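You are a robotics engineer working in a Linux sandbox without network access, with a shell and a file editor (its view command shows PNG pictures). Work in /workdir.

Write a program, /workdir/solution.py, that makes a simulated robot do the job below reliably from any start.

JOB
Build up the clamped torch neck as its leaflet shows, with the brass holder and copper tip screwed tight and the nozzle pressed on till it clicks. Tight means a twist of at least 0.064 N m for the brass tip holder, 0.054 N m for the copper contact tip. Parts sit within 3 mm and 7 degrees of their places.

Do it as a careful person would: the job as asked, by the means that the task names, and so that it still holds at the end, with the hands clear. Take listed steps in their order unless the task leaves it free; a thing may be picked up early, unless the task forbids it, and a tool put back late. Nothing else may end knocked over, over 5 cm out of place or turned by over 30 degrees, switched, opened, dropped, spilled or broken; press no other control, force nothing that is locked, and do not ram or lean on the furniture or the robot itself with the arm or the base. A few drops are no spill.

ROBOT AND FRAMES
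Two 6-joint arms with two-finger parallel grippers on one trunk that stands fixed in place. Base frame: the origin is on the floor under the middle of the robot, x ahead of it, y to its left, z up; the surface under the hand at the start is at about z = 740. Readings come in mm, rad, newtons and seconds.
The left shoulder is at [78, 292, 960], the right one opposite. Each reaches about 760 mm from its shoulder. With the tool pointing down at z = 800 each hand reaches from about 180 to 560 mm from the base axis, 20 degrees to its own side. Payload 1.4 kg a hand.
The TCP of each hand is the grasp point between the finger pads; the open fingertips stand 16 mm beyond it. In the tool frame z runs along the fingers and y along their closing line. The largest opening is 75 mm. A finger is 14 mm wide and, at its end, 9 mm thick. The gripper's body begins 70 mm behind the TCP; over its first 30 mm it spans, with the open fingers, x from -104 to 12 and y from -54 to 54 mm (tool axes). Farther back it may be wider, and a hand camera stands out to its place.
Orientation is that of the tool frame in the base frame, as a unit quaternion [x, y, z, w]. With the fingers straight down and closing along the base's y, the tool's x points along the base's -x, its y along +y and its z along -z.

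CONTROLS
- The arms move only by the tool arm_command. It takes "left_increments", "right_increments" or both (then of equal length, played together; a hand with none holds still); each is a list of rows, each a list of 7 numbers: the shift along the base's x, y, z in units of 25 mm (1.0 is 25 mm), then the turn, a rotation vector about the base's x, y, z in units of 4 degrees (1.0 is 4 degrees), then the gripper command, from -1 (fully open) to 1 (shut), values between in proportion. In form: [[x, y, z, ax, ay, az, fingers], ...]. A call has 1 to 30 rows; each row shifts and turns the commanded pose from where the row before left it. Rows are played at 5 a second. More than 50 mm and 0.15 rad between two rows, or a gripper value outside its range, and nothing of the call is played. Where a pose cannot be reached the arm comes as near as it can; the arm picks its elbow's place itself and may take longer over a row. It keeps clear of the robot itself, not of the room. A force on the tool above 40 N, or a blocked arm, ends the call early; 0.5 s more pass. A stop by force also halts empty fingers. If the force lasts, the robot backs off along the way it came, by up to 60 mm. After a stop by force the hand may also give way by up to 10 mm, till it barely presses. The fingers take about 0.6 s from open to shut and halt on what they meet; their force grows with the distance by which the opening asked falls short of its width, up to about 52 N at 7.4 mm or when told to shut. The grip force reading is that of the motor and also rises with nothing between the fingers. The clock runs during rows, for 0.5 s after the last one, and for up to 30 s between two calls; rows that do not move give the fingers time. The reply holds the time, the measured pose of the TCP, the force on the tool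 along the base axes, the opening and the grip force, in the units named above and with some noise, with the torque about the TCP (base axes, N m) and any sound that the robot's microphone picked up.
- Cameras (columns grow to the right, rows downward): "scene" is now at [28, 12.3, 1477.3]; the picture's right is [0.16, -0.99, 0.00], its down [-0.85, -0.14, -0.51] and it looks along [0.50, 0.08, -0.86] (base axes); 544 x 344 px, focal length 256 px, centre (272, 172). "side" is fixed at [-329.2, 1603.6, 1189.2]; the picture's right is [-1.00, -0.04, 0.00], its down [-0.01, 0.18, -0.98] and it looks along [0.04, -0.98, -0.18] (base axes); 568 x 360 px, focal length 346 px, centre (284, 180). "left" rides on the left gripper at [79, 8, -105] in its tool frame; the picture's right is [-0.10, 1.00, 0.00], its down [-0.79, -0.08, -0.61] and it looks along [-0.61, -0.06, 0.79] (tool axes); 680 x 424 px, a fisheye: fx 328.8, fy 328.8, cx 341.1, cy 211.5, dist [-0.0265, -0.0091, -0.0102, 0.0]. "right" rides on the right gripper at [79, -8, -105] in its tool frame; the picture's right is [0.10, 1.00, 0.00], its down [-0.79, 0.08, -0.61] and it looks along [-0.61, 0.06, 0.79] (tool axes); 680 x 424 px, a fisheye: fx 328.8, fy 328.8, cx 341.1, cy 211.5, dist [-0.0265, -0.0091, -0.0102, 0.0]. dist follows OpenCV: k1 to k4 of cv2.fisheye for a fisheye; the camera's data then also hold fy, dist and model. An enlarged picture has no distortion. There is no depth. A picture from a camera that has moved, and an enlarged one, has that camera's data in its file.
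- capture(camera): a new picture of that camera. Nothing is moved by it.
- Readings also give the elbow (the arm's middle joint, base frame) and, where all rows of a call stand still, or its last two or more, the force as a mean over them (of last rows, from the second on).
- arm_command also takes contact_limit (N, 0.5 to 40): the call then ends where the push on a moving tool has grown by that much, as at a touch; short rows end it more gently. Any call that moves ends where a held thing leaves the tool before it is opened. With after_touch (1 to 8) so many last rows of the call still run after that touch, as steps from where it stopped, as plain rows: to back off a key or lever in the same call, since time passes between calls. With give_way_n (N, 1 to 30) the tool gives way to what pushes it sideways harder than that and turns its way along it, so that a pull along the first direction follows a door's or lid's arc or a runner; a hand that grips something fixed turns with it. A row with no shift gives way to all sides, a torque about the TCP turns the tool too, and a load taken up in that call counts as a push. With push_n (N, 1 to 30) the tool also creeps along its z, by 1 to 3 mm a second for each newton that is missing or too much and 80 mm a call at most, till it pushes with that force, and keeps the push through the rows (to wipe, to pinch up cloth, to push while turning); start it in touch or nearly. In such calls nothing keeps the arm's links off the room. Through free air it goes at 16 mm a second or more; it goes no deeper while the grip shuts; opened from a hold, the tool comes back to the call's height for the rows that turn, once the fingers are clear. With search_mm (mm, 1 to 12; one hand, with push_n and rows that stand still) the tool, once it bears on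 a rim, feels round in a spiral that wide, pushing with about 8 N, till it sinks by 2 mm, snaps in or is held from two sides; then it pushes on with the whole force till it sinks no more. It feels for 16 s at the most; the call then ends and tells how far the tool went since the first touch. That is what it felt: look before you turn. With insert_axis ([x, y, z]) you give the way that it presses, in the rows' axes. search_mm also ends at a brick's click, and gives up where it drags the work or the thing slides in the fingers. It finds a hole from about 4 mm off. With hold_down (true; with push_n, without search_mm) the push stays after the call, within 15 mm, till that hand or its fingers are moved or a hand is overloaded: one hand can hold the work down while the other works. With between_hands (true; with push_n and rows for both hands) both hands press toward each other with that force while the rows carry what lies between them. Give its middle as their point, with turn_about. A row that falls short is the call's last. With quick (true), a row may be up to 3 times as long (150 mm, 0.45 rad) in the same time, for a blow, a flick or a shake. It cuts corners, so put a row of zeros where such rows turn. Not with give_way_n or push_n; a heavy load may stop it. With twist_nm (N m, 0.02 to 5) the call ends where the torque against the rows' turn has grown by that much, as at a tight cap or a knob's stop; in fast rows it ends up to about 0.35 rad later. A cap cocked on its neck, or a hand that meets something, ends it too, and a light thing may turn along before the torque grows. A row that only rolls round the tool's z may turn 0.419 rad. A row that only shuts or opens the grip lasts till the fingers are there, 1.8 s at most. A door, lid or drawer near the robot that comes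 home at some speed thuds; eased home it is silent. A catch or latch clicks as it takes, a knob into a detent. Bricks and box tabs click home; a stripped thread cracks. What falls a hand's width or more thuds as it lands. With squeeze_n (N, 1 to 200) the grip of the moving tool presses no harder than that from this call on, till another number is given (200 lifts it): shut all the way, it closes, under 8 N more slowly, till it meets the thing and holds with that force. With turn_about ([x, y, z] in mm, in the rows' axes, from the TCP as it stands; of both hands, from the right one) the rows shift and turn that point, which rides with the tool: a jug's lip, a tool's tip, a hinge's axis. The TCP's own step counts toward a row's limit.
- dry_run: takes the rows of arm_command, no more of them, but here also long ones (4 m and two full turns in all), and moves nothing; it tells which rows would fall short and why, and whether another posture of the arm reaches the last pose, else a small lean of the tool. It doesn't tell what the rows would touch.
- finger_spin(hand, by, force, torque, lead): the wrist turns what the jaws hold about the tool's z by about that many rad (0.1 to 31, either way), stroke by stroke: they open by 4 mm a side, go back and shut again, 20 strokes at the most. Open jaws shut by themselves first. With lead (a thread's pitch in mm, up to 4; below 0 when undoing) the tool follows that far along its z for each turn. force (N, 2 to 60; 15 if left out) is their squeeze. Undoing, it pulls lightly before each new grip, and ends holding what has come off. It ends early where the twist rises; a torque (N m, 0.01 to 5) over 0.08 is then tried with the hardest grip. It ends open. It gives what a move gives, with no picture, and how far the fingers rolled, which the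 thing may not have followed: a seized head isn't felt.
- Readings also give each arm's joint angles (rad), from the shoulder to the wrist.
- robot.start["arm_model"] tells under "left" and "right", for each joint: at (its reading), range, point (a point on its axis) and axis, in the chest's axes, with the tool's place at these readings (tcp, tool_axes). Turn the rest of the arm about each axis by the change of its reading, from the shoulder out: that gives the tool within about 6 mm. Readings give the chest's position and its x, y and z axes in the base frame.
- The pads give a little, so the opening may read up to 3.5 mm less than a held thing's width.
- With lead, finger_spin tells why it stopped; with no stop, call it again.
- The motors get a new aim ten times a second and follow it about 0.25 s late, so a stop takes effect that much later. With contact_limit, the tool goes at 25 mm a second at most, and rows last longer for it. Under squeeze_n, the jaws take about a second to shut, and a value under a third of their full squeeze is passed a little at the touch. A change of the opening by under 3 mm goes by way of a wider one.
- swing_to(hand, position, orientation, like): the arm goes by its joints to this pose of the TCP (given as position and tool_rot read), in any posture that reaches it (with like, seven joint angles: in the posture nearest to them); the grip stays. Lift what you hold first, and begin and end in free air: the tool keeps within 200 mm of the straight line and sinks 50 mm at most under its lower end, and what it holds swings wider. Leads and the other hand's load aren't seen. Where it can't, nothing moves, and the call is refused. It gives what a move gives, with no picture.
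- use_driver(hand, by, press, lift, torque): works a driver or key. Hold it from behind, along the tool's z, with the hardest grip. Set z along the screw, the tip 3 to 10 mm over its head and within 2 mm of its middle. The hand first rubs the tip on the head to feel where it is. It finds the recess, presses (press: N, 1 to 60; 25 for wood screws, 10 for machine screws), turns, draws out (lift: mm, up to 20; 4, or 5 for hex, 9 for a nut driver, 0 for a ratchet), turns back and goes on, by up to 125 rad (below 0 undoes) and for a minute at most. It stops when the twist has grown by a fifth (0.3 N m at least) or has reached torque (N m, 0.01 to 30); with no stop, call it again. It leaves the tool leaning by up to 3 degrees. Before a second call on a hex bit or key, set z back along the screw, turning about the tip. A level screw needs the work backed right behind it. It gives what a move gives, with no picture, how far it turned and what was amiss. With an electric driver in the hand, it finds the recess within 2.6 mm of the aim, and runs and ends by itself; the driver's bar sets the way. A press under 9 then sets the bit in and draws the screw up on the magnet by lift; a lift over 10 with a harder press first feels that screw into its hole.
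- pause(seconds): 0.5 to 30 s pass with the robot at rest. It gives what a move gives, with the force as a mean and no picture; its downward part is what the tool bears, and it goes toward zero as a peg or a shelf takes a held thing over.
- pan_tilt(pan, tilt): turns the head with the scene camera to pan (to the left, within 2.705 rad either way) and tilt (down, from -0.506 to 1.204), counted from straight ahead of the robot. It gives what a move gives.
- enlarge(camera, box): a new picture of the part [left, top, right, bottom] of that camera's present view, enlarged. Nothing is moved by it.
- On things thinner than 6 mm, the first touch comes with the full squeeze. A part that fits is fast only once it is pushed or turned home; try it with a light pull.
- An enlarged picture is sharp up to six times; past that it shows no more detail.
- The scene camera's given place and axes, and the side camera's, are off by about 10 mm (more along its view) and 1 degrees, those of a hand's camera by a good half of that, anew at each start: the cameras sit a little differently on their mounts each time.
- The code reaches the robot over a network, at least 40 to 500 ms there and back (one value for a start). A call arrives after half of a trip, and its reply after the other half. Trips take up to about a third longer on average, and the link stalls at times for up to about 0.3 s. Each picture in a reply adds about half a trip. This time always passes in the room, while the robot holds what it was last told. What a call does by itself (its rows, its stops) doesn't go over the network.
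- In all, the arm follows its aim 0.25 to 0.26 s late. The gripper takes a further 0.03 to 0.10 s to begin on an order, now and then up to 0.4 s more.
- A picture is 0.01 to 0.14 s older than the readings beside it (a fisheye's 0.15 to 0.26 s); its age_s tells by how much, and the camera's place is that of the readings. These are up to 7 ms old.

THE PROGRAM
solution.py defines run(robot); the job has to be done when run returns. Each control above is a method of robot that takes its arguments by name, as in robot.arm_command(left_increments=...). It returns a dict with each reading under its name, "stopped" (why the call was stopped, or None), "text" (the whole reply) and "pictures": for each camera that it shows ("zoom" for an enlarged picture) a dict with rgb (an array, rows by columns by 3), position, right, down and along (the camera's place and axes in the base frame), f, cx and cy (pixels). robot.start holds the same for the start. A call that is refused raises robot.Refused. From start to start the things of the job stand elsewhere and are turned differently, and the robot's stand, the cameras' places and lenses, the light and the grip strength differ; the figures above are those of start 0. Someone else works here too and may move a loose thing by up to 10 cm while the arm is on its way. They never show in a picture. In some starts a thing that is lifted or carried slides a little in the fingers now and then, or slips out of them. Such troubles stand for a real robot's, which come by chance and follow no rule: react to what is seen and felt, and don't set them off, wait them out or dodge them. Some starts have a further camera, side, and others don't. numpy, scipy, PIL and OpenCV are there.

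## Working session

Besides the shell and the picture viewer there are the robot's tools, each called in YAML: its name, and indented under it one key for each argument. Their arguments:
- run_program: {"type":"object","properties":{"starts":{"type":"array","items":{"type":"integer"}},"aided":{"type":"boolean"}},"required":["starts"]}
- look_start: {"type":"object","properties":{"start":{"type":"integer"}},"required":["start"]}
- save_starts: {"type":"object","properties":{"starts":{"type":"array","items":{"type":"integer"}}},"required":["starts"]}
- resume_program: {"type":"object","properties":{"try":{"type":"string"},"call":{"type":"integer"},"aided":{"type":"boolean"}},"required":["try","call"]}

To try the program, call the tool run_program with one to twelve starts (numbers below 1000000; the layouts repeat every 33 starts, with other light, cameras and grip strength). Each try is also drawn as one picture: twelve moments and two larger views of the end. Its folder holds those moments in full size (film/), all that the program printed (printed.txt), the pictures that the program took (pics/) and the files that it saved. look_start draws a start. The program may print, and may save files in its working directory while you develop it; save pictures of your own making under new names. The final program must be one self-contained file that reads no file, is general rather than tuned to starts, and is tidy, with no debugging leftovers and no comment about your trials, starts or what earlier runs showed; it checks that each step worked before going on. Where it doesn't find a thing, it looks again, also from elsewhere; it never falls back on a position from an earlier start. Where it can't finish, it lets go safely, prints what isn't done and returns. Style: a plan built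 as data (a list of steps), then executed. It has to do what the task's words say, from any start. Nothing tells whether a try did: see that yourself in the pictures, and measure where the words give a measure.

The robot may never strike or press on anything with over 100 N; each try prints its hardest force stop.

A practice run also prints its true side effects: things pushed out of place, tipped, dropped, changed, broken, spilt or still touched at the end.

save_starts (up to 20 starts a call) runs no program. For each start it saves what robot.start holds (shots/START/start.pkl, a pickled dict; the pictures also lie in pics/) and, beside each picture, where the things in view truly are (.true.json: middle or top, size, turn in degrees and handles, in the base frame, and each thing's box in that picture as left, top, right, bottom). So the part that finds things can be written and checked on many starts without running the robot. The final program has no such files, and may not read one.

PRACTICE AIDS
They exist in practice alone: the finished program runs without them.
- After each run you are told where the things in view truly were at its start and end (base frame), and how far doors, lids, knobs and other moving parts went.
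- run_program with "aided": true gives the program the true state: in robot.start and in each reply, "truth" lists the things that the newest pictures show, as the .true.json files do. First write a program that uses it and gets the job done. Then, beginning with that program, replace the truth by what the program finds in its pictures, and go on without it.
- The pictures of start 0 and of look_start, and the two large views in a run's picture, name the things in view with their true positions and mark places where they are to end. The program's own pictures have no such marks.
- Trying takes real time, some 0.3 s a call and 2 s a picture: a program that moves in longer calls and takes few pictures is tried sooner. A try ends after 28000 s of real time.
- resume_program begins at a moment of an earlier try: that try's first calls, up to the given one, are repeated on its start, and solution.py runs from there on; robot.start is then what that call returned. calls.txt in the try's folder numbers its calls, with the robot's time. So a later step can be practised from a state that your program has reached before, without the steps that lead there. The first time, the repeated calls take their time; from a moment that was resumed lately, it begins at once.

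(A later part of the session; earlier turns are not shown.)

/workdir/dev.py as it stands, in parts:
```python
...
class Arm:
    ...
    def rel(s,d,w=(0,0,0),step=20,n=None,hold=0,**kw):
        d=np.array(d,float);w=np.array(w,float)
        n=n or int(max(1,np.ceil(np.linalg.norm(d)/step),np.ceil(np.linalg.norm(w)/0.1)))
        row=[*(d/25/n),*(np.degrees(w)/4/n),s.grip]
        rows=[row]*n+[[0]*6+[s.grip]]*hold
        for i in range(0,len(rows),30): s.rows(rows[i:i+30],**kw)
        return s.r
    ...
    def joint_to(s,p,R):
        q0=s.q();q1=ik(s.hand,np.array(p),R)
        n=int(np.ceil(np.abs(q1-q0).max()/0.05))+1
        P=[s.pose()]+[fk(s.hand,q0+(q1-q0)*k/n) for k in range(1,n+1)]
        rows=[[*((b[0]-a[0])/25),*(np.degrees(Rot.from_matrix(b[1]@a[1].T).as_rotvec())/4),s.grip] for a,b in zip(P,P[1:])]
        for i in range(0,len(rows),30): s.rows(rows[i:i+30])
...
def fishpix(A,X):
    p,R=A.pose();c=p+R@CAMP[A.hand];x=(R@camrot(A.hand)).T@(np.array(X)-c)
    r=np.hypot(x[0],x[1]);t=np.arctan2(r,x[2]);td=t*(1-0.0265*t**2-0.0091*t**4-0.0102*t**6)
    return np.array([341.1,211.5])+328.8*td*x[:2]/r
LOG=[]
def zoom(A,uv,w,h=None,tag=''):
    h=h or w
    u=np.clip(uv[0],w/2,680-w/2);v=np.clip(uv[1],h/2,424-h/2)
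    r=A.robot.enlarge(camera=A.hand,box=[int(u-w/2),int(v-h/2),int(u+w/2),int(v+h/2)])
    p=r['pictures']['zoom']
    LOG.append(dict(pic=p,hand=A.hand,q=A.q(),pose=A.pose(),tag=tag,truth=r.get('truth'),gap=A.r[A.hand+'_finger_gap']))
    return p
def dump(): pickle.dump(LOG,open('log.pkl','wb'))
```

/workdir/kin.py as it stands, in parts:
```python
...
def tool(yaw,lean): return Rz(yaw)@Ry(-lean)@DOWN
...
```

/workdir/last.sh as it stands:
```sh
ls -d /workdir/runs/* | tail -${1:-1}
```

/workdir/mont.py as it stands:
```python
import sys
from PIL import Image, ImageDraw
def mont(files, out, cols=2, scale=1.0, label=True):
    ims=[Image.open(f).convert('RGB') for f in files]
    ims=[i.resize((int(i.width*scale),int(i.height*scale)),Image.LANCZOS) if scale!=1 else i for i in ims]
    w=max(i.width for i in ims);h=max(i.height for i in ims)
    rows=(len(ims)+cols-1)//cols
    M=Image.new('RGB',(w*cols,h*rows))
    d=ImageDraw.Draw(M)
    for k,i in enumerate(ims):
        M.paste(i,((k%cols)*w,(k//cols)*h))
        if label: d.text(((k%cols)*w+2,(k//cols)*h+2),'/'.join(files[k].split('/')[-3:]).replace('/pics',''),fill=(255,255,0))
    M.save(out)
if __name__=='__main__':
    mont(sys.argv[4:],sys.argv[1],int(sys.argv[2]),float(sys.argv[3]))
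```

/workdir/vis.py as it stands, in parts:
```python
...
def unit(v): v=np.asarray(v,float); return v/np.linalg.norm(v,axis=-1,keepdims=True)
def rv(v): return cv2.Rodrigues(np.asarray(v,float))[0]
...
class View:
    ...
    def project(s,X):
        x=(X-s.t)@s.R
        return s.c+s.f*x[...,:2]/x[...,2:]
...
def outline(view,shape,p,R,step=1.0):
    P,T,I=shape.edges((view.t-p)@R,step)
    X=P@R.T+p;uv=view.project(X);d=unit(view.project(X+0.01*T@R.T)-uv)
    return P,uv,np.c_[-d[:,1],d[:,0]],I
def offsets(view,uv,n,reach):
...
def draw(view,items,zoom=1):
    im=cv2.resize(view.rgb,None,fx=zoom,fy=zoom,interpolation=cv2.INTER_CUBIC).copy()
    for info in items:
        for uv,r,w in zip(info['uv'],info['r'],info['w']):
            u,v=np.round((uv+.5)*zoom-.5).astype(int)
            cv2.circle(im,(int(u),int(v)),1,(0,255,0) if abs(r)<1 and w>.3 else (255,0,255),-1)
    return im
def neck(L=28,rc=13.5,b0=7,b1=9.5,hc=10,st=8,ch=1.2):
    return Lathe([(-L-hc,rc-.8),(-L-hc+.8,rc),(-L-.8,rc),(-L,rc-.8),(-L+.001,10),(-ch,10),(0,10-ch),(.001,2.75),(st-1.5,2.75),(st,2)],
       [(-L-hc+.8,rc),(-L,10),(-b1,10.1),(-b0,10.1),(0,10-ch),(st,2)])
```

run_program:
  starts: [0,33]
  aided: true

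```text
start 0: the program ran to its end; ended at 346 s after 191 calls; force stops 0; side effects: none; picture: runs/006_start0/film.png
truly, at the start (base frame, mm): insulator ring middle [408.0, 93.0, 746.0], turned -136.0 degrees; gas diffuser middle [459.0, 75.0, 752.0], turned -45.0 degrees; brass tip holder middle [443.0, -22.0, 765.0], turned -133.0 degrees; copper contact tip middle [357.0, -93.0, 757.0], turned 73.0 degrees; conical nozzle middle [393.0, 172.0, 778.0], turned 147.0 degrees; yellow control lead middle [407.0, -370.0, 745.0]; blue peg board middle [421.0, -129.0, 753.0], turned -94.0 degrees; yellow plug middle [523.0, -340.0, 749.0], turned -90.0 degrees; black power lead middle [408.0, -505.0, 746.0]; yellow plug middle [523.0, -400.0, 749.0], turned -90.0 degrees; black plug middle [523.0, -475.0, 751.0], turned -90.0 degrees; black plug middle [523.0, -535.0, 751.0], turned -90.0 degrees
truly, at the end (base frame, mm): insulator ring middle [408.0, 93.0, 746.0], turned -136.0 degrees; gas diffuser middle [459.0, 75.0, 752.0], turned -45.0 degrees; brass tip holder middle [443.0, -22.0, 765.0], turned -133.0 degrees; copper contact tip middle [357.0, -93.0, 757.0], turned 73.0 degrees; conical nozzle middle [393.0, 172.0, 778.0], turned 147.0 degrees; black power lead middle [408.0, -505.0, 746.0]; yellow control lead middle [407.0, -370.0, 745.0]; black plug middle [523.0, -475.0, 751.0], turned -90.0 degrees; black plug middle [523.0, -535.0, 751.0], turned -90.0 degrees; yellow plug middle [523.0, -400.0, 749.0], turned -90.0 degrees; red plug middle [523.0, -610.0, 748.0], turned -90.0 degrees; yellow plug middle [523.0, -340.0, 749.0], turned -90.0 degrees
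2   1.41 -0.04] [568.49 -21.18 855.26] [1.   1.22] 0.62
left [0.56 0.69 1.31 0.43 1.55 0.14] [558.87 -29.74 897.93] [-1.66  3.52] 0.32
left [0.86 0.62 1.45 0.55 2.21 0.74] [560.7  -30.68 894.82] [-4.49  2.53] 0.42
left [0.66 0.34 1.92 0.07 1.79 0.35] [561.28 -29.7  901.13] [-2.51  2.97] 0.39
left [ 0.47  0.52  1.63  0.24  1.36 -0.07] [557.9  -29.1  899.41] [-3.64  6.78] 0.45
left [0.77 0.87 0.94 0.94 2.08 0.69] [556.21 -30.7  893.63] [-3.12  1.25] 0.42
left [ 0.56  0.43  1.7   0.37  1.6  -0.14] [558.92 -29.92 900.79] [-2.35  5.34] 0.69
left [ 0.4   0.83  1.07  0.69  1.05 -0.76] [555.07 -28.33 898.78] [-0.02  3.04] 0.43
left [ 0.48  0.43  1.86 -0.04  1.31 -0.28] [554.02 -31.07 900.55] [1.43 1.61] 0.47
left [0.79 0.81 1.04 0.92 2.08 0.75] [562.03 -30.8  891.62] [0.13 1.69] 0.35
left [0.72 0.78 1.14 0.68 1.98 0.38] [561.23 -30.36 894.55] [-0.04  1.44] 0.37
left [ 0.49  1.08  0.44  1.3   1.39 -0.28] [565.43 -33.42 900.59] [-1.43  3.73] 0.65
left [0.65 0.96 0.73 0.96 1.78 0.1 ] [558.01 -33.47 894.46] [-1.51  3.61] 0.49
left [0.74 0.88 0.78 1.16 1.94 0.78] [572.5  -30.99 885.75] [1.76 0.51] 0.31
left [0.67 0.58 1.6  0.1  1.85 0.32] [563.02 -30.87 896.58] [-0.14  1.4 ] 0.34
left [ 0.41  0.53  1.63  0.21  1.21 -0.46] [554.68 -27.16 901.31] [-1.27  5.19] 0.61
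left [ 0.56  0.33  2.02 -0.17  1.57  0.08] [557.74 -31.55 902.54] [-0.64  3.32] 0.55
left [0.7  0.77 1.1  0.78 1.9  0.53] [558.06 -31.06 894.55] [-2.33  2.8 ] 0.43
left [ 0.3   0.69  1.39  0.42  0.84 -0.68] [556.23 -27.62 901.12] [0.02 3.51] 0.65
left [0.62 0.53 1.7  0.02 1.75 0.1 ] [561.   -36.32 897.98] [ 2.46 -0.48] 0.41
left [ 0.36  0.81  1.04  0.86  1.01 -0.75] [557.66 -28.43 898.27] [-0.48  4.91] 0.68
left [ 0.44  0.59  1.44  0.52  1.24 -0.37] [560.85 -37.49 897.95] [-0.41  2.38] 0.58
left [ 0.5   0.88  0.77  1.11  1.39 -0.38] [559.19 -35.6  894.85] [-0.74  3.5 ] 0.71
left [ 0.31  1.07  0.43  1.35  1.09 -1.18] [558.94 -30.72 896.85] [1.03 4.69] 0.75
left [0.56 0.56 1.6  0.15 1.52 0.01] [556.65 -32.61 898.56] [0.09 2.92] 0.55
left [0.78 0.65 1.28 0.73 2.05 0.65] [556.11 -31.1  895.32] [-3.16  3.03] 0.48
left [0.81 0.65 1.42 0.47 2.21 0.66] [560.35 -32.22 893.78] [1.53 1.7 ] 0.38
left [ 0.36  0.52  1.59  0.41  1.11 -0.53] [558.16 -28.37 901.25] [-1.26  5.49] 0.74
left [ 0.39  0.51  1.53  0.51  1.19 -0.61] [557.28 -33.34 902.  ] [-0.67  4.17] 0.71
left [0.75 0.61 1.54 0.2  2.02 0.3 ] [565.15 -35.38 893.29] [ 2.92 -0.15] 0.31
left [ 0.43  0.61  1.49  0.32  1.14 -0.6 ] [555.88 -30.11 899.06] [0.7  3.04] 0.62

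start 33: the program ran to its end; ended at 365 s after 191 calls; force stops 0; side effects: none; picture: runs/006_start33/film.png
truly, at the start (base frame, mm): insulator ring middle [408.0, 93.0, 746.0], turned -136.0 degrees; gas diffuser middle [459.0, 75.0, 752.0], turned -45.0 degrees; brass tip holder middle [443.0, -22.0, 765.0], turned -133.0 degrees; copper contact tip middle [357.0, -93.0, 757.0], turned 73.0 degrees; conical nozzle middle [393.0, 172.0, 778.0], turned 147.0 degrees; yellow control lead middle [407.0, -370.0, 745.0]; blue peg board middle [421.0, -129.0, 753.0], turned -94.0 degrees; yellow plug middle [523.0, -340.0, 749.0], turned -90.0 degrees; black power lead middle [408.0, -505.0, 746.0]; yellow plug middle [523.0, -400.0, 749.0], turned -90.0 degrees; black plug middle [523.0, -475.0, 751.0], turned -90.0 degrees; black plug middle [523.0, -535.0, 751.0], turned -90.0 degrees
truly, at the end (base frame, mm): insulator ring middle [408.0, 93.0, 746.0], turned -136.0 degrees; gas diffuser middle [459.0, 75.0, 752.0], turned -45.0 degrees; brass tip holder middle [443.0, -22.0, 765.0], turned -133.0 degrees; copper contact tip middle [357.0, -93.0, 757.0], turned 73.0 degrees; conical nozzle middle [393.0, 172.0, 778.0], turned 147.0 degrees; black power lead middle [408.0, -505.0, 746.0]; yellow control lead middle [407.0, -370.0, 745.0]; black plug middle [523.0, -475.0, 751.0], turned -90.0 degrees; black plug middle [523.0, -535.0, 751.0], turned -90.0 degrees; yellow plug middle [523.0, -400.0, 749.0], turned -90.0 degrees; red plug middle [523.0, -610.0, 748.0], turned -90.0 degrees; yellow plug middle [523.0, -340.0, 749.0], turned -90.0 degrees
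2.18 -0.19  1.39 -0.05] [570.47 -24.39 850.91] [0.97 1.76] 0.65
left [0.55 0.71 1.27 0.46 1.55 0.16] [557.29 -23.41 888.72] [0.12 2.87] 0.54
left [0.86 0.61 1.46 0.53 2.21 0.73] [554.07 -24.29 885.83] [-3.06  3.87] 0.7
left [0.67 0.33 1.94 0.07 1.79 0.36] [567.07 -27.   888.83] [0.47 1.46] 0.44
left [ 0.47  0.5   1.65  0.22  1.36 -0.07] [558.58 -22.28 890.72] [-2.06  4.46] 0.65
left [0.77 0.86 0.95 0.94 2.08 0.69] [559.56 -25.35 883.37] [1.68 1.91] 0.41
left [ 0.56  0.41  1.71  0.38  1.61 -0.14] [562.01 -23.15 891.86] [-1.65  3.72] 0.64
left [ 0.39  0.83  1.06  0.7   1.03 -0.78] [560.54 -22.63 890.31] [-0.67  4.47] 0.68
left [ 0.48  0.42  1.87 -0.03  1.31 -0.29] [558.1  -24.77 892.37] [-1.98  5.06] 0.69
left [0.78 0.79 1.06 0.91 2.08 0.74] [556.78 -25.1  884.23] [-0.51  1.35] 0.31
left [0.71 0.76 1.16 0.68 1.97 0.38] [565.8  -25.39 883.29] [3.55 0.54] 0.42
left [ 0.49  1.07  0.41  1.32  1.39 -0.29] [564.36 -24.99 891.42] [-1.45  2.88] 0.72
left [0.64 0.93 0.83 0.92 1.77 0.1 ] [555.5  -24.81 888.42] [-2.24  3.35] 0.55
left [0.73 0.84 0.83 1.13 1.93 0.78] [556.53 -25.58 884.65] [-0.66  2.77] 0.63
left [0.67 0.56 1.63 0.09 1.85 0.32] [560.61 -24.36 887.87] [0.02 0.6 ] 0.35
left [ 0.4   0.51  1.67  0.19  1.19 -0.47] [560.29 -22.9  892.91] [-1.43  4.9 ] 0.68
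left [ 0.55  0.33  2.03 -0.16  1.55  0.07] [559.08 -26.36 891.99] [-0.39  3.5 ] 0.64
left [0.69 0.76 1.12 0.76 1.9  0.52] [564.41 -27.59 882.04] [2.89 0.76] 0.34
left [ 0.29  0.69  1.4   0.41  0.84 -0.69] [560.94 -24.09 891.24] [-0.12  2.81] 0.6
left [0.61 0.53 1.7  0.01 1.74 0.1 ] [558.68 -27.18 890.14] [0.21 2.36] 0.5
left [ 0.36  0.81  1.05  0.86  1.02 -0.75] [561.94 -22.43 889.79] [-0.92  4.07] 0.71
left [ 0.42  0.59  1.45  0.5   1.23 -0.37] [559.08 -24.86 891.3 ] [-1.42  4.06] 0.69
left [ 0.48  0.89  0.78  1.1   1.39 -0.39] [560.06 -25.94 888.53] [-1.3   3.27] 0.67
left [ 0.29  1.02  0.55  1.28  1.08 -1.2 ] [565.57 -25.71 891.24] [-0.35  4.16] 0.7
left [ 0.54  0.56  1.6   0.16  1.51 -0.  ] [558.63 -26.25 890.18] [-0.06  2.74] 0.57
left [0.62 1.09 0.38 1.35 1.66 0.04] [564.5  -29.3  894.85] [-2.02  3.02] 0.63
left [0.76 0.67 1.28 0.74 2.04 0.65] [561.   -25.85 884.69] [1.5  2.27] 0.48
left [0.81 0.65 1.43 0.44 2.2  0.64] [570.42 -26.54 881.07] [2.67 0.51] 0.31
left [ 0.35  0.53  1.57  0.43  1.11 -0.54] [562.06 -22.62 892.18] [-1.35  4.53] 0.68
left [ 0.37  0.53  1.53  0.5   1.18 -0.62] [560.95 -25.41 892.3 ] [-1.04  3.96] 0.68
left [0.73 0.6  1.54 0.21 2.   0.29] [560.74 -27.53 885.88] [1.73 1.53] 0.41
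```

```bash
cd /workdir; for D in $(sh last.sh 2); do echo $D; cut -c1-140 $D/printed.txt | awk 'NR%3==0'; done; python3 mont.py v/a.png 4 0.6 $(ls $D/pics/*zoom.png | awk 'NR%10==0')
```

```text
/workdir/runs/006_start0
right [0.78 0.78 1.12 0.92 2.19 0.97] [572.73 -34.91 870.77] [0.46 1.53] 0.3
right [ 0.41  0.56  1.43  0.74  1.42 -0.27] [557.57 -23.84 862.44] [1.79 1.06] 0.69
right [ 0.48  0.85  0.93  0.94  1.56 -0.17] [559.72 -25.08 867.38] [2.21 2.22] 0.54
right [0.65 0.3  1.93 0.2  1.86 0.24] [568.69 -27.16 859.33] [0.53 3.38] 0.75
right [0.7  0.84 0.93 1.14 1.95 1.07] [564.25 -32.66 869.53] [-1.51  2.08] 0.38
right [ 0.42  0.8   1.05  0.84  1.33 -0.66] [559.28 -25.21 866.61] [2.53 1.19] 0.58
right [ 0.19  0.83  0.97  1.11  1.04 -1.06] [553.07 -17.74 867.77] [ 2.38 -0.67] 0.64
right [ 0.51  0.8   1.01  1.    1.53 -0.14] [560.36 -26.36 866.97] [1.96 2.12] 0.59
right [ 0.58  0.18  2.17 -0.09  1.76  0.09] [569.62 -26.64 855.04] [0.72 2.99] 0.7
right [ 0.4   0.22  2.18 -0.2   1.41 -0.04] [568.49 -21.18 855.26] [1.   1.22] 0.62
left [0.66 0.34 1.92 0.07 1.79 0.35] [561.28 -29.7  901.13] [-2.51  2.97] 0.39
left [ 0.56  0.43  1.7   0.37  1.6  -0.14] [558.92 -29.92 900.79] [-2.35  5.34] 0.69
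left [0.79 0.81 1.04 0.92 2.08 0.75] [562.03 -30.8  891.62] [0.13 1.69] 0.35
left [0.65 0.96 0.73 0.96 1.78 0.1 ] [558.01 -33.47 894.46] [-1.51  3.61] 0.49
left [ 0.41  0.53  1.63  0.21  1.21 -0.46] [554.68 -27.16 901.31] [-1.27  5.19] 0.61
left [ 0.3   0.69  1.39  0.42  0.84 -0.68] [556.23 -27.62 901.12] [0.02 3.51] 0.65
left [ 0.44  0.59  1.44  0.52  1.24 -0.37] [560.85 -37.49 897.95] [-0.41  2.38] 0.58
left [0.56 0.56 1.6  0.15 1.52 0.01] [556.65 -32.61 898.56] [0.09 2.92] 0.55
left [ 0.36  0.52  1.59  0.41  1.11 -0.53] [558.16 -28.37 901.25] [-1.26  5.49] 0.74
left [ 0.43  0.61  1.49  0.32  1.14 -0.6 ] [555.88 -30.11 899.06] [0.7  3.04] 0.62
/workdir/runs/006_start33
right [0.78 0.76 1.13 0.91 2.19 0.96] [573.03 -39.33 866.2 ] [0.93 1.34] 0.33
right [ 0.4   0.56  1.42  0.75  1.41 -0.27] [559.76 -27.62 858.37] [2.1  1.07] 0.7
right [ 0.48  0.87  0.9   0.95  1.56 -0.17] [562.96 -29.85 864.26] [2.47 2.26] 0.54
right [0.66 0.32 1.91 0.21 1.87 0.26] [570.24 -30.63 855.42] [0.75 3.55] 0.71
right [0.7  0.85 0.92 1.14 1.95 1.06] [572.88 -37.63 862.66] [-2.48  3.17] 0.4
right [ 0.41  0.81  1.03  0.85  1.32 -0.68] [563.07 -28.8  863.39] [2.8  1.33] 0.6
right [ 0.18  0.84  0.96  1.12  1.03 -1.07] [555.44 -20.63 863.94] [ 1.75 -0.39] 0.52
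right [ 0.49  0.82  0.98  1.02  1.53 -0.16] [562.1  -31.23 862.87] [2.41 1.97] 0.59
right [ 0.56  0.18  2.18 -0.1   1.75  0.08] [571.92 -29.36 850.67] [0.83 3.14] 0.68
right [ 0.38  0.21  2.18 -0.19  1.39 -0.05] [570.47 -24.39 850.91] [0.97 1.76] 0.65
left [0.67 0.33 1.94 0.07 1.79 0.36] [567.07 -27.   888.83] [0.47 1.46] 0.44
left [ 0.56  0.41  1.71  0.38  1.61 -0.14] [562.01 -23.15 891.86] [-1.65  3.72] 0.64
left [0.78 0.79 1.06 0.91 2.08 0.74] [556.78 -25.1  884.23] [-0.51  1.35] 0.31
left [0.64 0.93 0.83 0.92 1.77 0.1 ] [555.5  -24.81 888.42] [-2.24  3.35] 0.55
left [ 0.4   0.51  1.67  0.19  1.19 -0.47] [560.29 -22.9  892.91] [-1.43  4.9 ] 0.68
left [ 0.29  0.69  1.4   0.41  0.84 -0.69] [560.94 -24.09 891.24] [-0.12  2.81] 0.6
left [ 0.42  0.59  1.45  0.5   1.23 -0.37] [559.08 -24.86 891.3 ] [-1.42  4.06] 0.69
left [ 0.54  0.56  1.6   0.16  1.51 -0.  ] [558.63 -26.25 890.18] [-0.06  2.74] 0.57
left [0.81 0.65 1.43 0.44 2.2  0.64] [570.42 -26.54 881.07] [2.67 0.51] 0.31
left [0.73 0.6  1.54 0.21 2.   0.29] [560.74 -27.53 885.88] [1.73 1.53] 0.41
```

View /workdir/v/a.png

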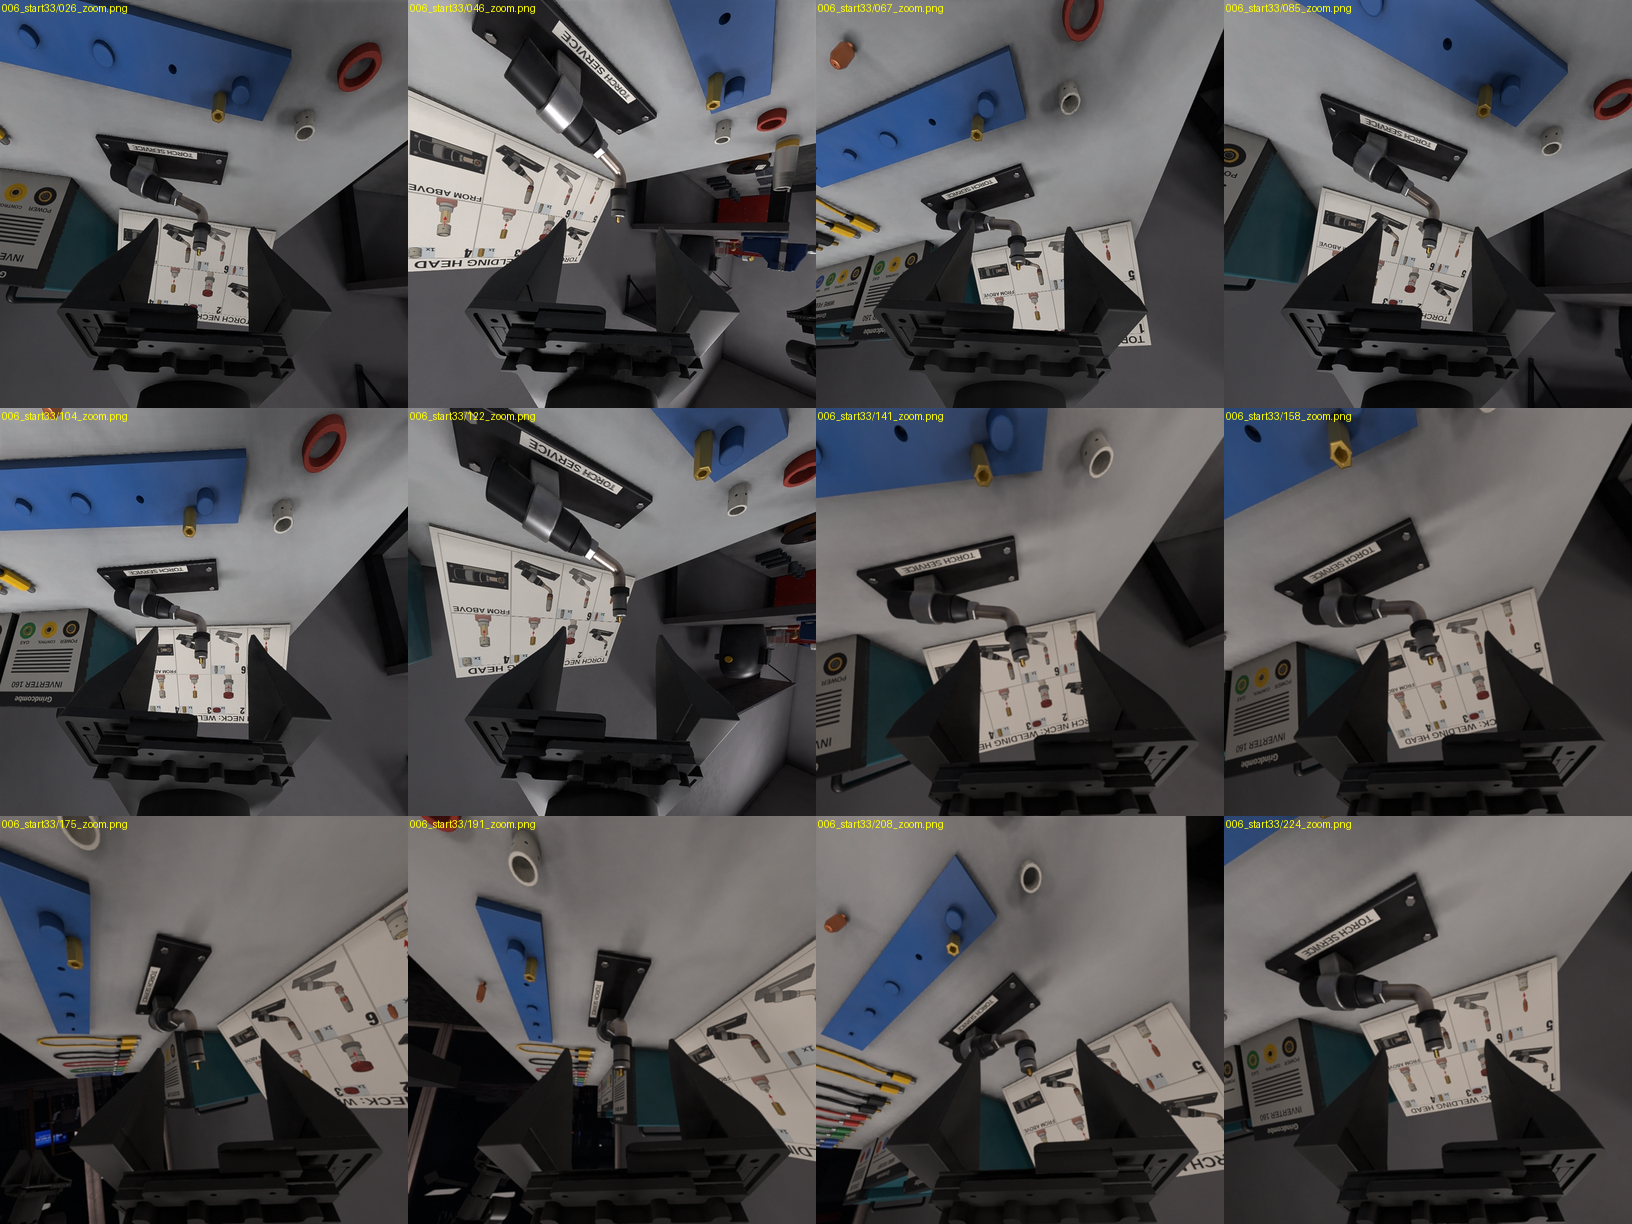

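```bash
cd /workdir
cat > solution.py <<'EOF'
import sys; sys.path.insert(0,'/workdir')
from dev import *
from vis import *
def run(robot):
    arms={h:Arm(robot,h) for h in ('left','right')}
    A=arms['left'];A.joint_to([270,480,1000],tool(0.6,0.3))
    A=arms['right']
    for p,yaw,lean in (((470,-100,900),0,0),((450,-100,800),0,35),((480,-180,860),50,20),((440,-20,860),-10,20)):
        A.rel([0,0,30])
        A.joint_to(np.array(p,float),tool(np.radians(yaw),np.radians(lean)))
        zoom(A,fishpix(A,[558,-85,790]),260,tag='plate')
    A.joint_to([270,-480,1000],tool(-0.6,0.3))
    r=robot.enlarge(camera='scene',box=[290,115,370,175]);LOG.append(dict(pic=r['pictures']['zoom']))
    dump()
EOF
```

```text
(no output)
```

run_program:
  starts: [0]

```text
start 0: the program ran to its end; ended at 40 s after 15 calls; force stops 0; side effects: none; picture: runs/007_start0/film.png
truly, at the start (base frame, mm): insulator ring middle [408.0, 93.0, 746.0], turned -136.0 degrees; gas diffuser middle [459.0, 75.0, 752.0], turned -45.0 degrees; brass tip holder middle [443.0, -22.0, 765.0], turned -133.0 degrees; copper contact tip middle [357.0, -93.0, 757.0], turned 73.0 degrees; conical nozzle middle [393.0, 172.0, 778.0], turned 147.0 degrees; yellow control lead middle [407.0, -370.0, 745.0]; blue peg board middle [421.0, -129.0, 753.0], turned -94.0 degrees; yellow plug middle [523.0, -340.0, 749.0], turned -90.0 degrees; black power lead middle [408.0, -505.0, 746.0]; yellow plug middle [523.0, -400.0, 749.0], turned -90.0 degrees; black plug middle [523.0, -475.0, 751.0], turned -90.0 degrees; black plug middle [523.0, -535.0, 751.0], turned -90.0 degrees
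truly, at the end (base frame, mm): insulator ring middle [408.0, 93.0, 746.0], turned -136.0 degrees; gas diffuser middle [459.0, 75.0, 752.0], turned -45.0 degrees; brass tip holder middle [443.0, -22.0, 765.0], turned -133.0 degrees; copper contact tip middle [357.0, -93.0, 757.0], turned 73.0 degrees; conical nozzle middle [393.0, 172.0, 778.0], turned 147.0 degrees; black power lead middle [408.0, -505.0, 746.0]; yellow control lead middle [407.0, -370.0, 745.0]; black plug middle [523.0, -475.0, 751.0], turned -90.0 degrees; black plug middle [523.0, -535.0, 751.0], turned -90.0 degrees; yellow plug middle [523.0, -400.0, 749.0], turned -90.0 degrees; red plug middle [523.0, -610.0, 748.0], turned -90.0 degrees; yellow plug middle [523.0, -340.0, 749.0], turned -90.0 degrees
  ! right hand out of reach, approached as far as the arm can: row 1 (row 1: joint 4 at its end (1 is at the shoulder); short by 9.0 mm and 0.0 rad)
  ! right hand out of reach, approached as far as the arm can: row 1 (row 1: joint 4 at its end (1 is at the shoulder); short by 8.0 mm and 0.0 rad)
```

```bash
cd /workdir; D=$(sh last.sh); python3 - <<EOF
from vis import *
import pickle
from PIL import Image
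L=pickle.load(open('$D/log.pkl','rb'))
v=View(L[-1]['pic'])
X,Y=np.meshgrid(np.arange(620,510,-1/6),np.arange(20,-210,-1/6),indexing='ij')
uv=v.project(np.dstack([X,Y,0*X+748])).astype(np.float32)
a=cv2.remap(v.rgb,uv[...,0],uv[...,1],cv2.INTER_CUBIC)
b=np.hstack([e['pic']['rgb'][::-1,::-1] for e in L[1:3]])
M=Image.new('RGB',(1380,1340));M.paste(Image.fromarray(a),(0,0));M.paste(Image.fromarray(b),(0,660));M=M.point(lambda x:255*(x/255)**0.7);M.save('v/a.png')
EOF
```

```text
(no output)
```

View /workdir/v/a.png

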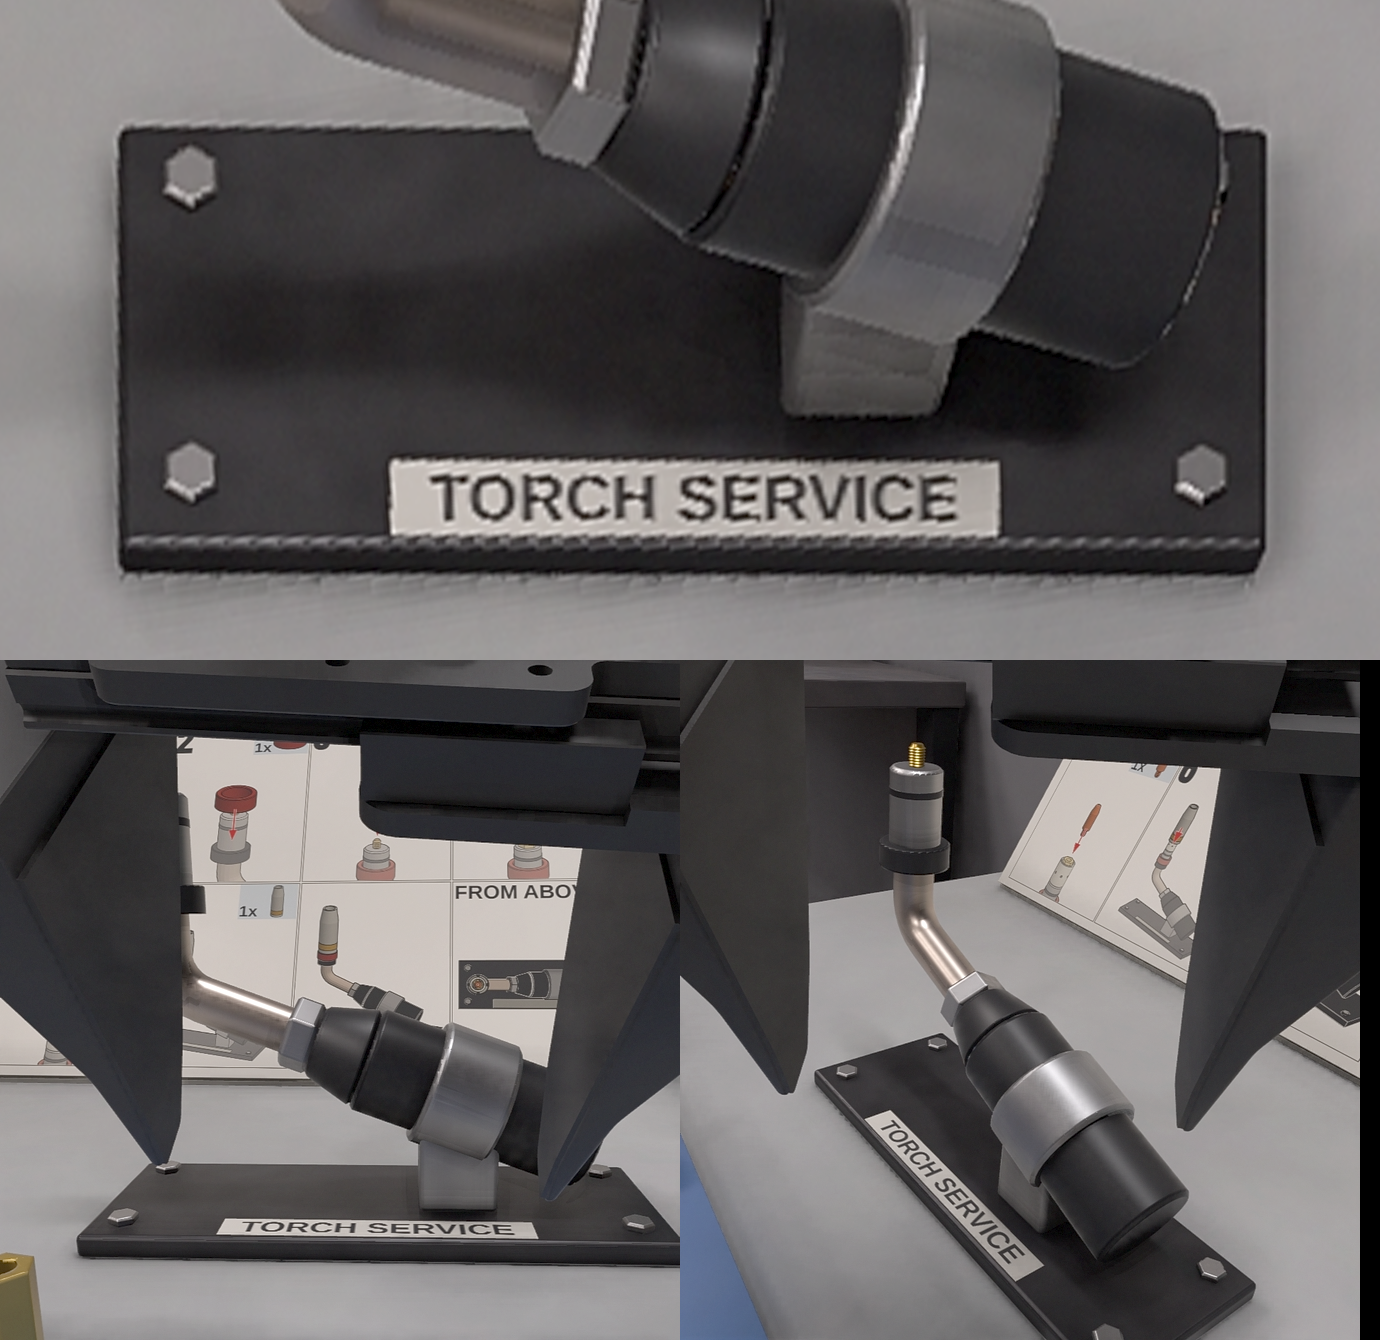

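```bash
cd /workdir; cat >> vis.py <<'EOF'
def seg(a,b,step,trim=1.5):
    a=np.array(a,float);b=np.array(b,float);L=np.linalg.norm(b-a);n=max(2,int((L-2*trim)/step))
    u=np.linspace(trim/L,1-trim/L,n)
    return a+u[:,None]*(b-a),np.tile((b-a)/L,(n,1))
def near_segment(P,C,a,b,r):
    d=unit(C-P);u=np.linspace(0,1,14)[:,None];Q=np.array(a)+u*(np.array(b)-np.array(a))
    W=Q[None]-P[:,None];t=np.maximum((W*d[:,None]).sum(-1),0)
    return (np.linalg.norm(W-t[...,None]*d[:,None],axis=-1)<r).any(1)
class Fixture:
    def __init__(s,H=140,dy=-70,dx=0,a=35,b=95,th=8,l0=-34,l1=-21.5,lw=50.5,ly=0,bev=1.2,head=True,**kw):
        s.H,s.dy,s.dx,s.a,s.b,s.th,s.l0,s.l1,s.lw,s.ly,s.bev=H,dy,dx,a,b,th,l0,l1,lw,ly,bev;s.head=neck(**kw) if head else None
    def edges(s,C,step=1.0):
        o=np.array([s.dx,s.dy,-s.H]);c=C-o;P=[];T=[];I=[]
        def add(a,b,i):
            p,t=seg(o+a,o+b,step*3);P.append(p);T.append(t);I.extend([i]*len(p))
        for k,(nx,ny) in enumerate(((1,0),(-1,0),(0,1),(0,-1))):
            half=s.a if nx else s.b;other=s.b if nx else s.a;n=np.array([nx,ny,0.]);t=np.array([-ny,nx,0.])
            out=c@n-half
            if out>0: m=n*(half-.3*s.bev)+[0,0,.3*s.bev]
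            else: m=n*(half-.3*s.bev)+[0,0,s.th-.3*s.bev]
            add(m-t*other,m+t*other,200+k+(4 if out>0 else 0))
        z=s.th;y0,y1=s.ly-s.lw,s.ly+s.lw
        add([s.l0,y0,z],[s.l0,y1,z],210);add([s.l1,y0,z],[s.l1,y1,z],211);add([s.l0,y0,z],[s.l1,y0,z],212);add([s.l0,y1,z],[s.l1,y1,z],213)
        P=np.vstack(P);T=np.vstack(T);I=np.array(I)
        ok=~(near_segment(P,C,o+[0,20,66],o+[0,-62,28],24)|near_segment(P,C,o+[0,20,66],[0,0,-52],12)|near_segment(P,C,[0,0,-52],[0,0,0],15)|near_segment(P,C,o+[0,-30,10],o+[0,-30,30],20))
        P,T,I=P[ok],T[ok],I[ok]
        if s.head is not None:
            p,t,i=s.head.edges(C,step);P=np.vstack([P,p]);T=np.vstack([T,t]);I=np.r_[I,i]
        return P,T,I
def inside(view,uv,m=4):
    h,w=view.rgb.shape[:2]
    return (uv[:,0]>m)&(uv[:,0]<w-m)&(uv[:,1]>m)&(uv[:,1]<h-m)
def fit6(pairs,p,R,reaches=(14,10,6,4,3,2,2),sd=(30,0.1)):
    p=np.array(p,float)
    for reach in reaches:
        Js=[];ds=[];ws=[];infos=[]
        for view,shape in pairs:
            P,uv,n,I=outline(view,shape,p,R,0.7);ok=inside(view,uv);P,uv,n,I=P[ok],uv[ok],n[ok],I[ok]
            if len(P)==0: continue
            d,w=offsets(view,uv,n,reach);X=P@R.T
            J=np.array([((view.project(X+p+1e-3*(np.eye(3)[k] if k<3 else np.cross(R[:,k-3],X)))-uv)*n).sum(1)/1e-3 for k in range(6)]).T
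            Js.append(J);ds.append(d);ws.append(w);infos.append(dict(uv=uv,n=n,I=I,w=w,P=P,J=J,d=d))
        J=np.vstack(Js);d=np.concatenate(ds);w=np.concatenate(ws);x=np.zeros(6)
        for it in range(8):
            r=d-J@x;W=w/(1+(r/(0.5*reach if it<3 else max(.5,.15*reach)))**2)**2
            H=J.T@(W[:,None]*J)+np.diag([1/sd[0]**2]*3+[1/sd[1]**2]*3)
            x=np.linalg.solve(H,J.T@(W*d))
        p=p+x[:3];R=rv(R@x[3:])@R
    for i in infos: i['r']=i['d']-i['J']@x;i['score']=np.mean(i['w']*(abs(i['r'])<1))
    return p,R,infos
EOF
cat > t2.py <<'EOF'
from vis import *
import pickle,sys
from PIL import Image
np.set_printoptions(precision=2,suppress=True,linewidth=170)
def solve(z,w,fx,nk):
    vz,vw=View(z['pic']),View(w['pic']);p,R,s=z['fit']
    best=None
    for yaw in (-6,-3,0,3,6):
      for R0 in (R,rv([-.04,.02,0])):
        q,Q,inf=fit6([(vw,fx),(vz,nk)],p,rv([0,0,np.radians(yaw)])@R0)
        sc=np.mean((inf[0]['w']*(abs(inf[0]['r'])<1))[inf[0]['I']>=200])+inf[-1]['score']
        if best is None or sc>best[0]: best=(sc,q,Q,inf)
    return best,vw
if __name__=='__main__':
    L=pickle.load(open('runs/006_start0/log.pkl','rb'))
    for H in (125,130,135,140,145):
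      for dy in (-68,-70,-72):
        print(H,dy,np.array([solve(L[2*k],L[2*k+1],Fixture(H,dy),neck())[0][0] for k in (3,5,11,14)]))
EOF
python3 t2.py
```

```text
125 -68 [0.93 1.07 1.02 0.93]
125 -70 [0.87 1.08 0.99 0.95]
125 -72 [0.88 1.17 1.03 0.96]
130 -68 [0.9  1.05 0.98 1.04]
130 -70 [0.89 1.03 1.03 1.  ]
130 -72 [0.9  1.11 1.02 1.  ]
135 -68 [1.05 1.03 1.09 1.06]
135 -70 [1.06 1.03 1.06 0.98]
135 -72 [1.07 1.09 1.08 0.98]
140 -68 [0.99 1.12 1.25 1.42]
140 -70 [0.99 1.4  1.29 1.56]
140 -72 [1.03 1.43 1.25 1.43]
145 -68 [1.14 1.48 1.26 1.58]
145 -70 [1.37 1.51 1.35 1.58]
145 -72 [1.31 1.5  1.37 1.53]
```

```bash
cd /workdir; cat > t3.py <<'EOF'
from t2 import *
L=pickle.load(open('runs/006_start0/log.pkl','rb'))
par=dict(H=145,dy=-70,dx=0,a=35,th=8,l0=-34,l1=-21.5,lw=50.5,ly=0);nkp=dict(L=28,rc=13.5,b0=7,b1=9.5,hc=10,st=8,ch=1.2)
ks=[k for k in range(60) if L[2*k]['fit'][2]>0.5]
V={k:(View(L[2*k+1]['pic']),View(L[2*k]['pic'])) for k in ks}
poses={}
for k in ks:
    b,_=solve(L[2*k],L[2*k+1],Fixture(**par,**nkp),neck(**nkp))
    if b[0]>1.3: poses[k]=b[1:3]
print(len(poses))
names=['H','dy','dx','a','th','l0','l1','lw','ly','r_cyl','r_col','z_col','z_foot','z_b1','z_b0','r_b','r_top','z_stud','r_stud']
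def dP(P,I):
    D=np.zeros((len(P),len(names),3));ix=names.index;pl=I>=200
    D[pl,ix('H'),2]=-1;D[pl,ix('dy'),1]=1;D[pl,ix('dx'),0]=1
    D[(I==200)|(I==204),ix('a'),0]=1;D[(I==201)|(I==205),ix('a'),0]=-1
    D[(I>=200)&(I<204)|(I>=210),ix('th'),2]=1
    D[I==210,ix('l0'),0]=1;D[I==211,ix('l1'),0]=1;D[I==212,ix('lw'),1]=-1;D[I==213,ix('lw'),1]=1;D[I>=212,ix('ly'),1]=1
    rad=P*[1,1,0];rad/=np.linalg.norm(rad,axis=1,keepdims=True)
    for m,n in (((I==4)|(I==101),'r_cyl'),((I==1)|(I==100),'r_col'),((I==102)|(I==103),'r_b'),(I==104,'r_top'),(I==7,'r_stud')): D[m,ix(n)]=rad[m]
    for i,n in ((100,'z_col'),(101,'z_foot'),(102,'z_b1'),(103,'z_b0'),(105,'z_stud')): D[I==i,ix(n),2]=1
    return D
for it in range(3):
    A=np.eye(len(names))*1e-1;B=np.zeros(len(names))
    for k,(p,R) in poses.items():
        p,R,inf=fit6([(V[k][0],Fixture(**par,head=False)),(V[k][1],neck(**nkp))],p,R,reaches=(4,3,3));poses[k]=(p,R)
        J=[];S=[];W=[];r=[]
        for v,i in zip(V[k],inf):
            D=dP(i['P'],i['I'])@R.T;X=(i['P']@R.T+p)[:,None]
            S.append(((v.project(X+1e-3*D)-v.project(X))*i['n'][:,None]).sum(-1)/1e-3);J.append(i['J']);r.append(i['r']);W.append(i['w']/(1+(i['r']/1.)**2)**2)
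        J,S,W,r=map(np.concatenate,(J,S,W,r))
        S2=S-J@np.linalg.solve(J.T@(W[:,None]*J),J.T@(W[:,None]*S))
        A+=S2.T@(W[:,None]*S2);B+=S2.T@(W*r)
    x=np.linalg.solve(A,B);print({n:round(float(v),2) for n,v in zip(names,x)})
    for n,v in zip(names,x):
        if n in par: par[n]+=v
    print({k:round(float(v),2) for k,v in par.items()})
print({n:round(float(v),2) for n,v in zip(names,np.sqrt(np.diag(np.linalg.inv(A))))})
ims=[]
for k in list(poses)[::5][:6]:
    p,R,inf=fit6([(V[k][0],Fixture(**par,**nkp))],*poses[k],reaches=(2,))
    ims.append(draw(V[k][0],inf,1)[::-1,::-1][80:600])
Image.fromarray(np.vstack([np.hstack(ims[:3]),np.hstack(ims[3:6])])).save('v/a.png')
EOF
python3 t3.py
```

```text
25
{'H': 0.31, 'dy': -0.08, 'dx': -0.21, 'a': 0.02, 'th': 0.45, 'l0': 0.26, 'l1': 0.42, 'lw': -0.02, 'ly': -0.09, 'r_cyl': -0.02, 'r_col': 0.01, 'z_col': 0.06, 'z_foot': 0.05, 'z_b1': 0.0, 'z_b0': 0.02, 'r_b': -0.01, 'r_top': -0.0, 'z_stud': 0.02, 'r_stud': -0.0}
{'H': 145.31, 'dy': -70.08, 'dx': -0.21, 'a': 35.02, 'th': 8.45, 'l0': -33.74, 'l1': -21.08, 'lw': 50.48, 'ly': -0.09}
{'H': -0.15, 'dy': 0.09, 'dx': -0.07, 'a': 0.04, 'th': -0.09, 'l0': 0.19, 'l1': 0.22, 'lw': 0.01, 'ly': -0.14, 'r_cyl': -0.03, 'r_col': -0.0, 'z_col': 0.1, 'z_foot': 0.08, 'z_b1': 0.01, 'z_b0': 0.03, 'r_b': -0.02, 'r_top': -0.01, 'z_stud': 0.01, 'r_stud': -0.01}
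{'H': 145.17, 'dy': -69.99, 'dx': -0.29, 'a': 35.06, 'th': 8.35, 'l0': -33.55, 'l1': -20.86, 'lw': 50.49, 'ly': -0.23}
{'H': -0.21, 'dy': 0.1, 'dx': -0.02, 'a': 0.05, 'th': -0.19, 'l0': 0.1, 'l1': 0.09, 'lw': -0.01, 'ly': -0.12, 'r_cyl': -0.03, 'r_col': -0.01, 'z_col': 0.11, 'z_foot': 0.09, 'z_b1': 0.01, 'z_b0': 0.03, 'r_b': -0.02, 'r_top': -0.02, 'z_stud': 0.01, 'r_stud': -0.01}
{'H': 144.96, 'dy': -69.88, 'dx': -0.31, 'a': 35.11, 'th': 8.16, 'l0': -33.45, 'l1': -20.77, 'lw': 50.48, 'ly': -0.35}
{'H': 0.12, 'dy': 0.06, 'dx': 0.05, 'a': 0.03, 'th': 0.09, 'l0': 0.05, 'l1': 0.05, 'lw': 0.11, 'ly': 0.11, 'r_cyl': 0.01, 'r_col': 0.01, 'z_col': 0.02, 'z_foot': 0.02, 'z_b1': 0.01, 'z_b0': 0.01, 'r_b': 0.01, 'r_top': 0.01, 'z_stud': 0.02, 'r_stud': 0.01}Traceback (most recent call last):
  File "/workdir/t3.py", line 42, in <module>
    Image.fromarray(np.vstack([np.hstack(ims[:3]),np.hstack(ims[3:6])])).save('v/a.png')
                    ~~~~~~~~~^^^^^^^^^^^^^^^^^^^^^^^^^^^^^^^^^^^^^^^^^^
    return _nx.concatenate(arrs, 0, dtype=dtype, casting=casting)
           ~~~~~~~~~~~~~~~^^^^^^^^^^^^^^^^^^^^^^^^^^^^^^^^^^^^^^^
ValueError: all the input array dimensions except for the concatenation axis must match exactly, but along dimension 1, the array at index 0 has size 2040 and the array at index 1 has size 1360
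```

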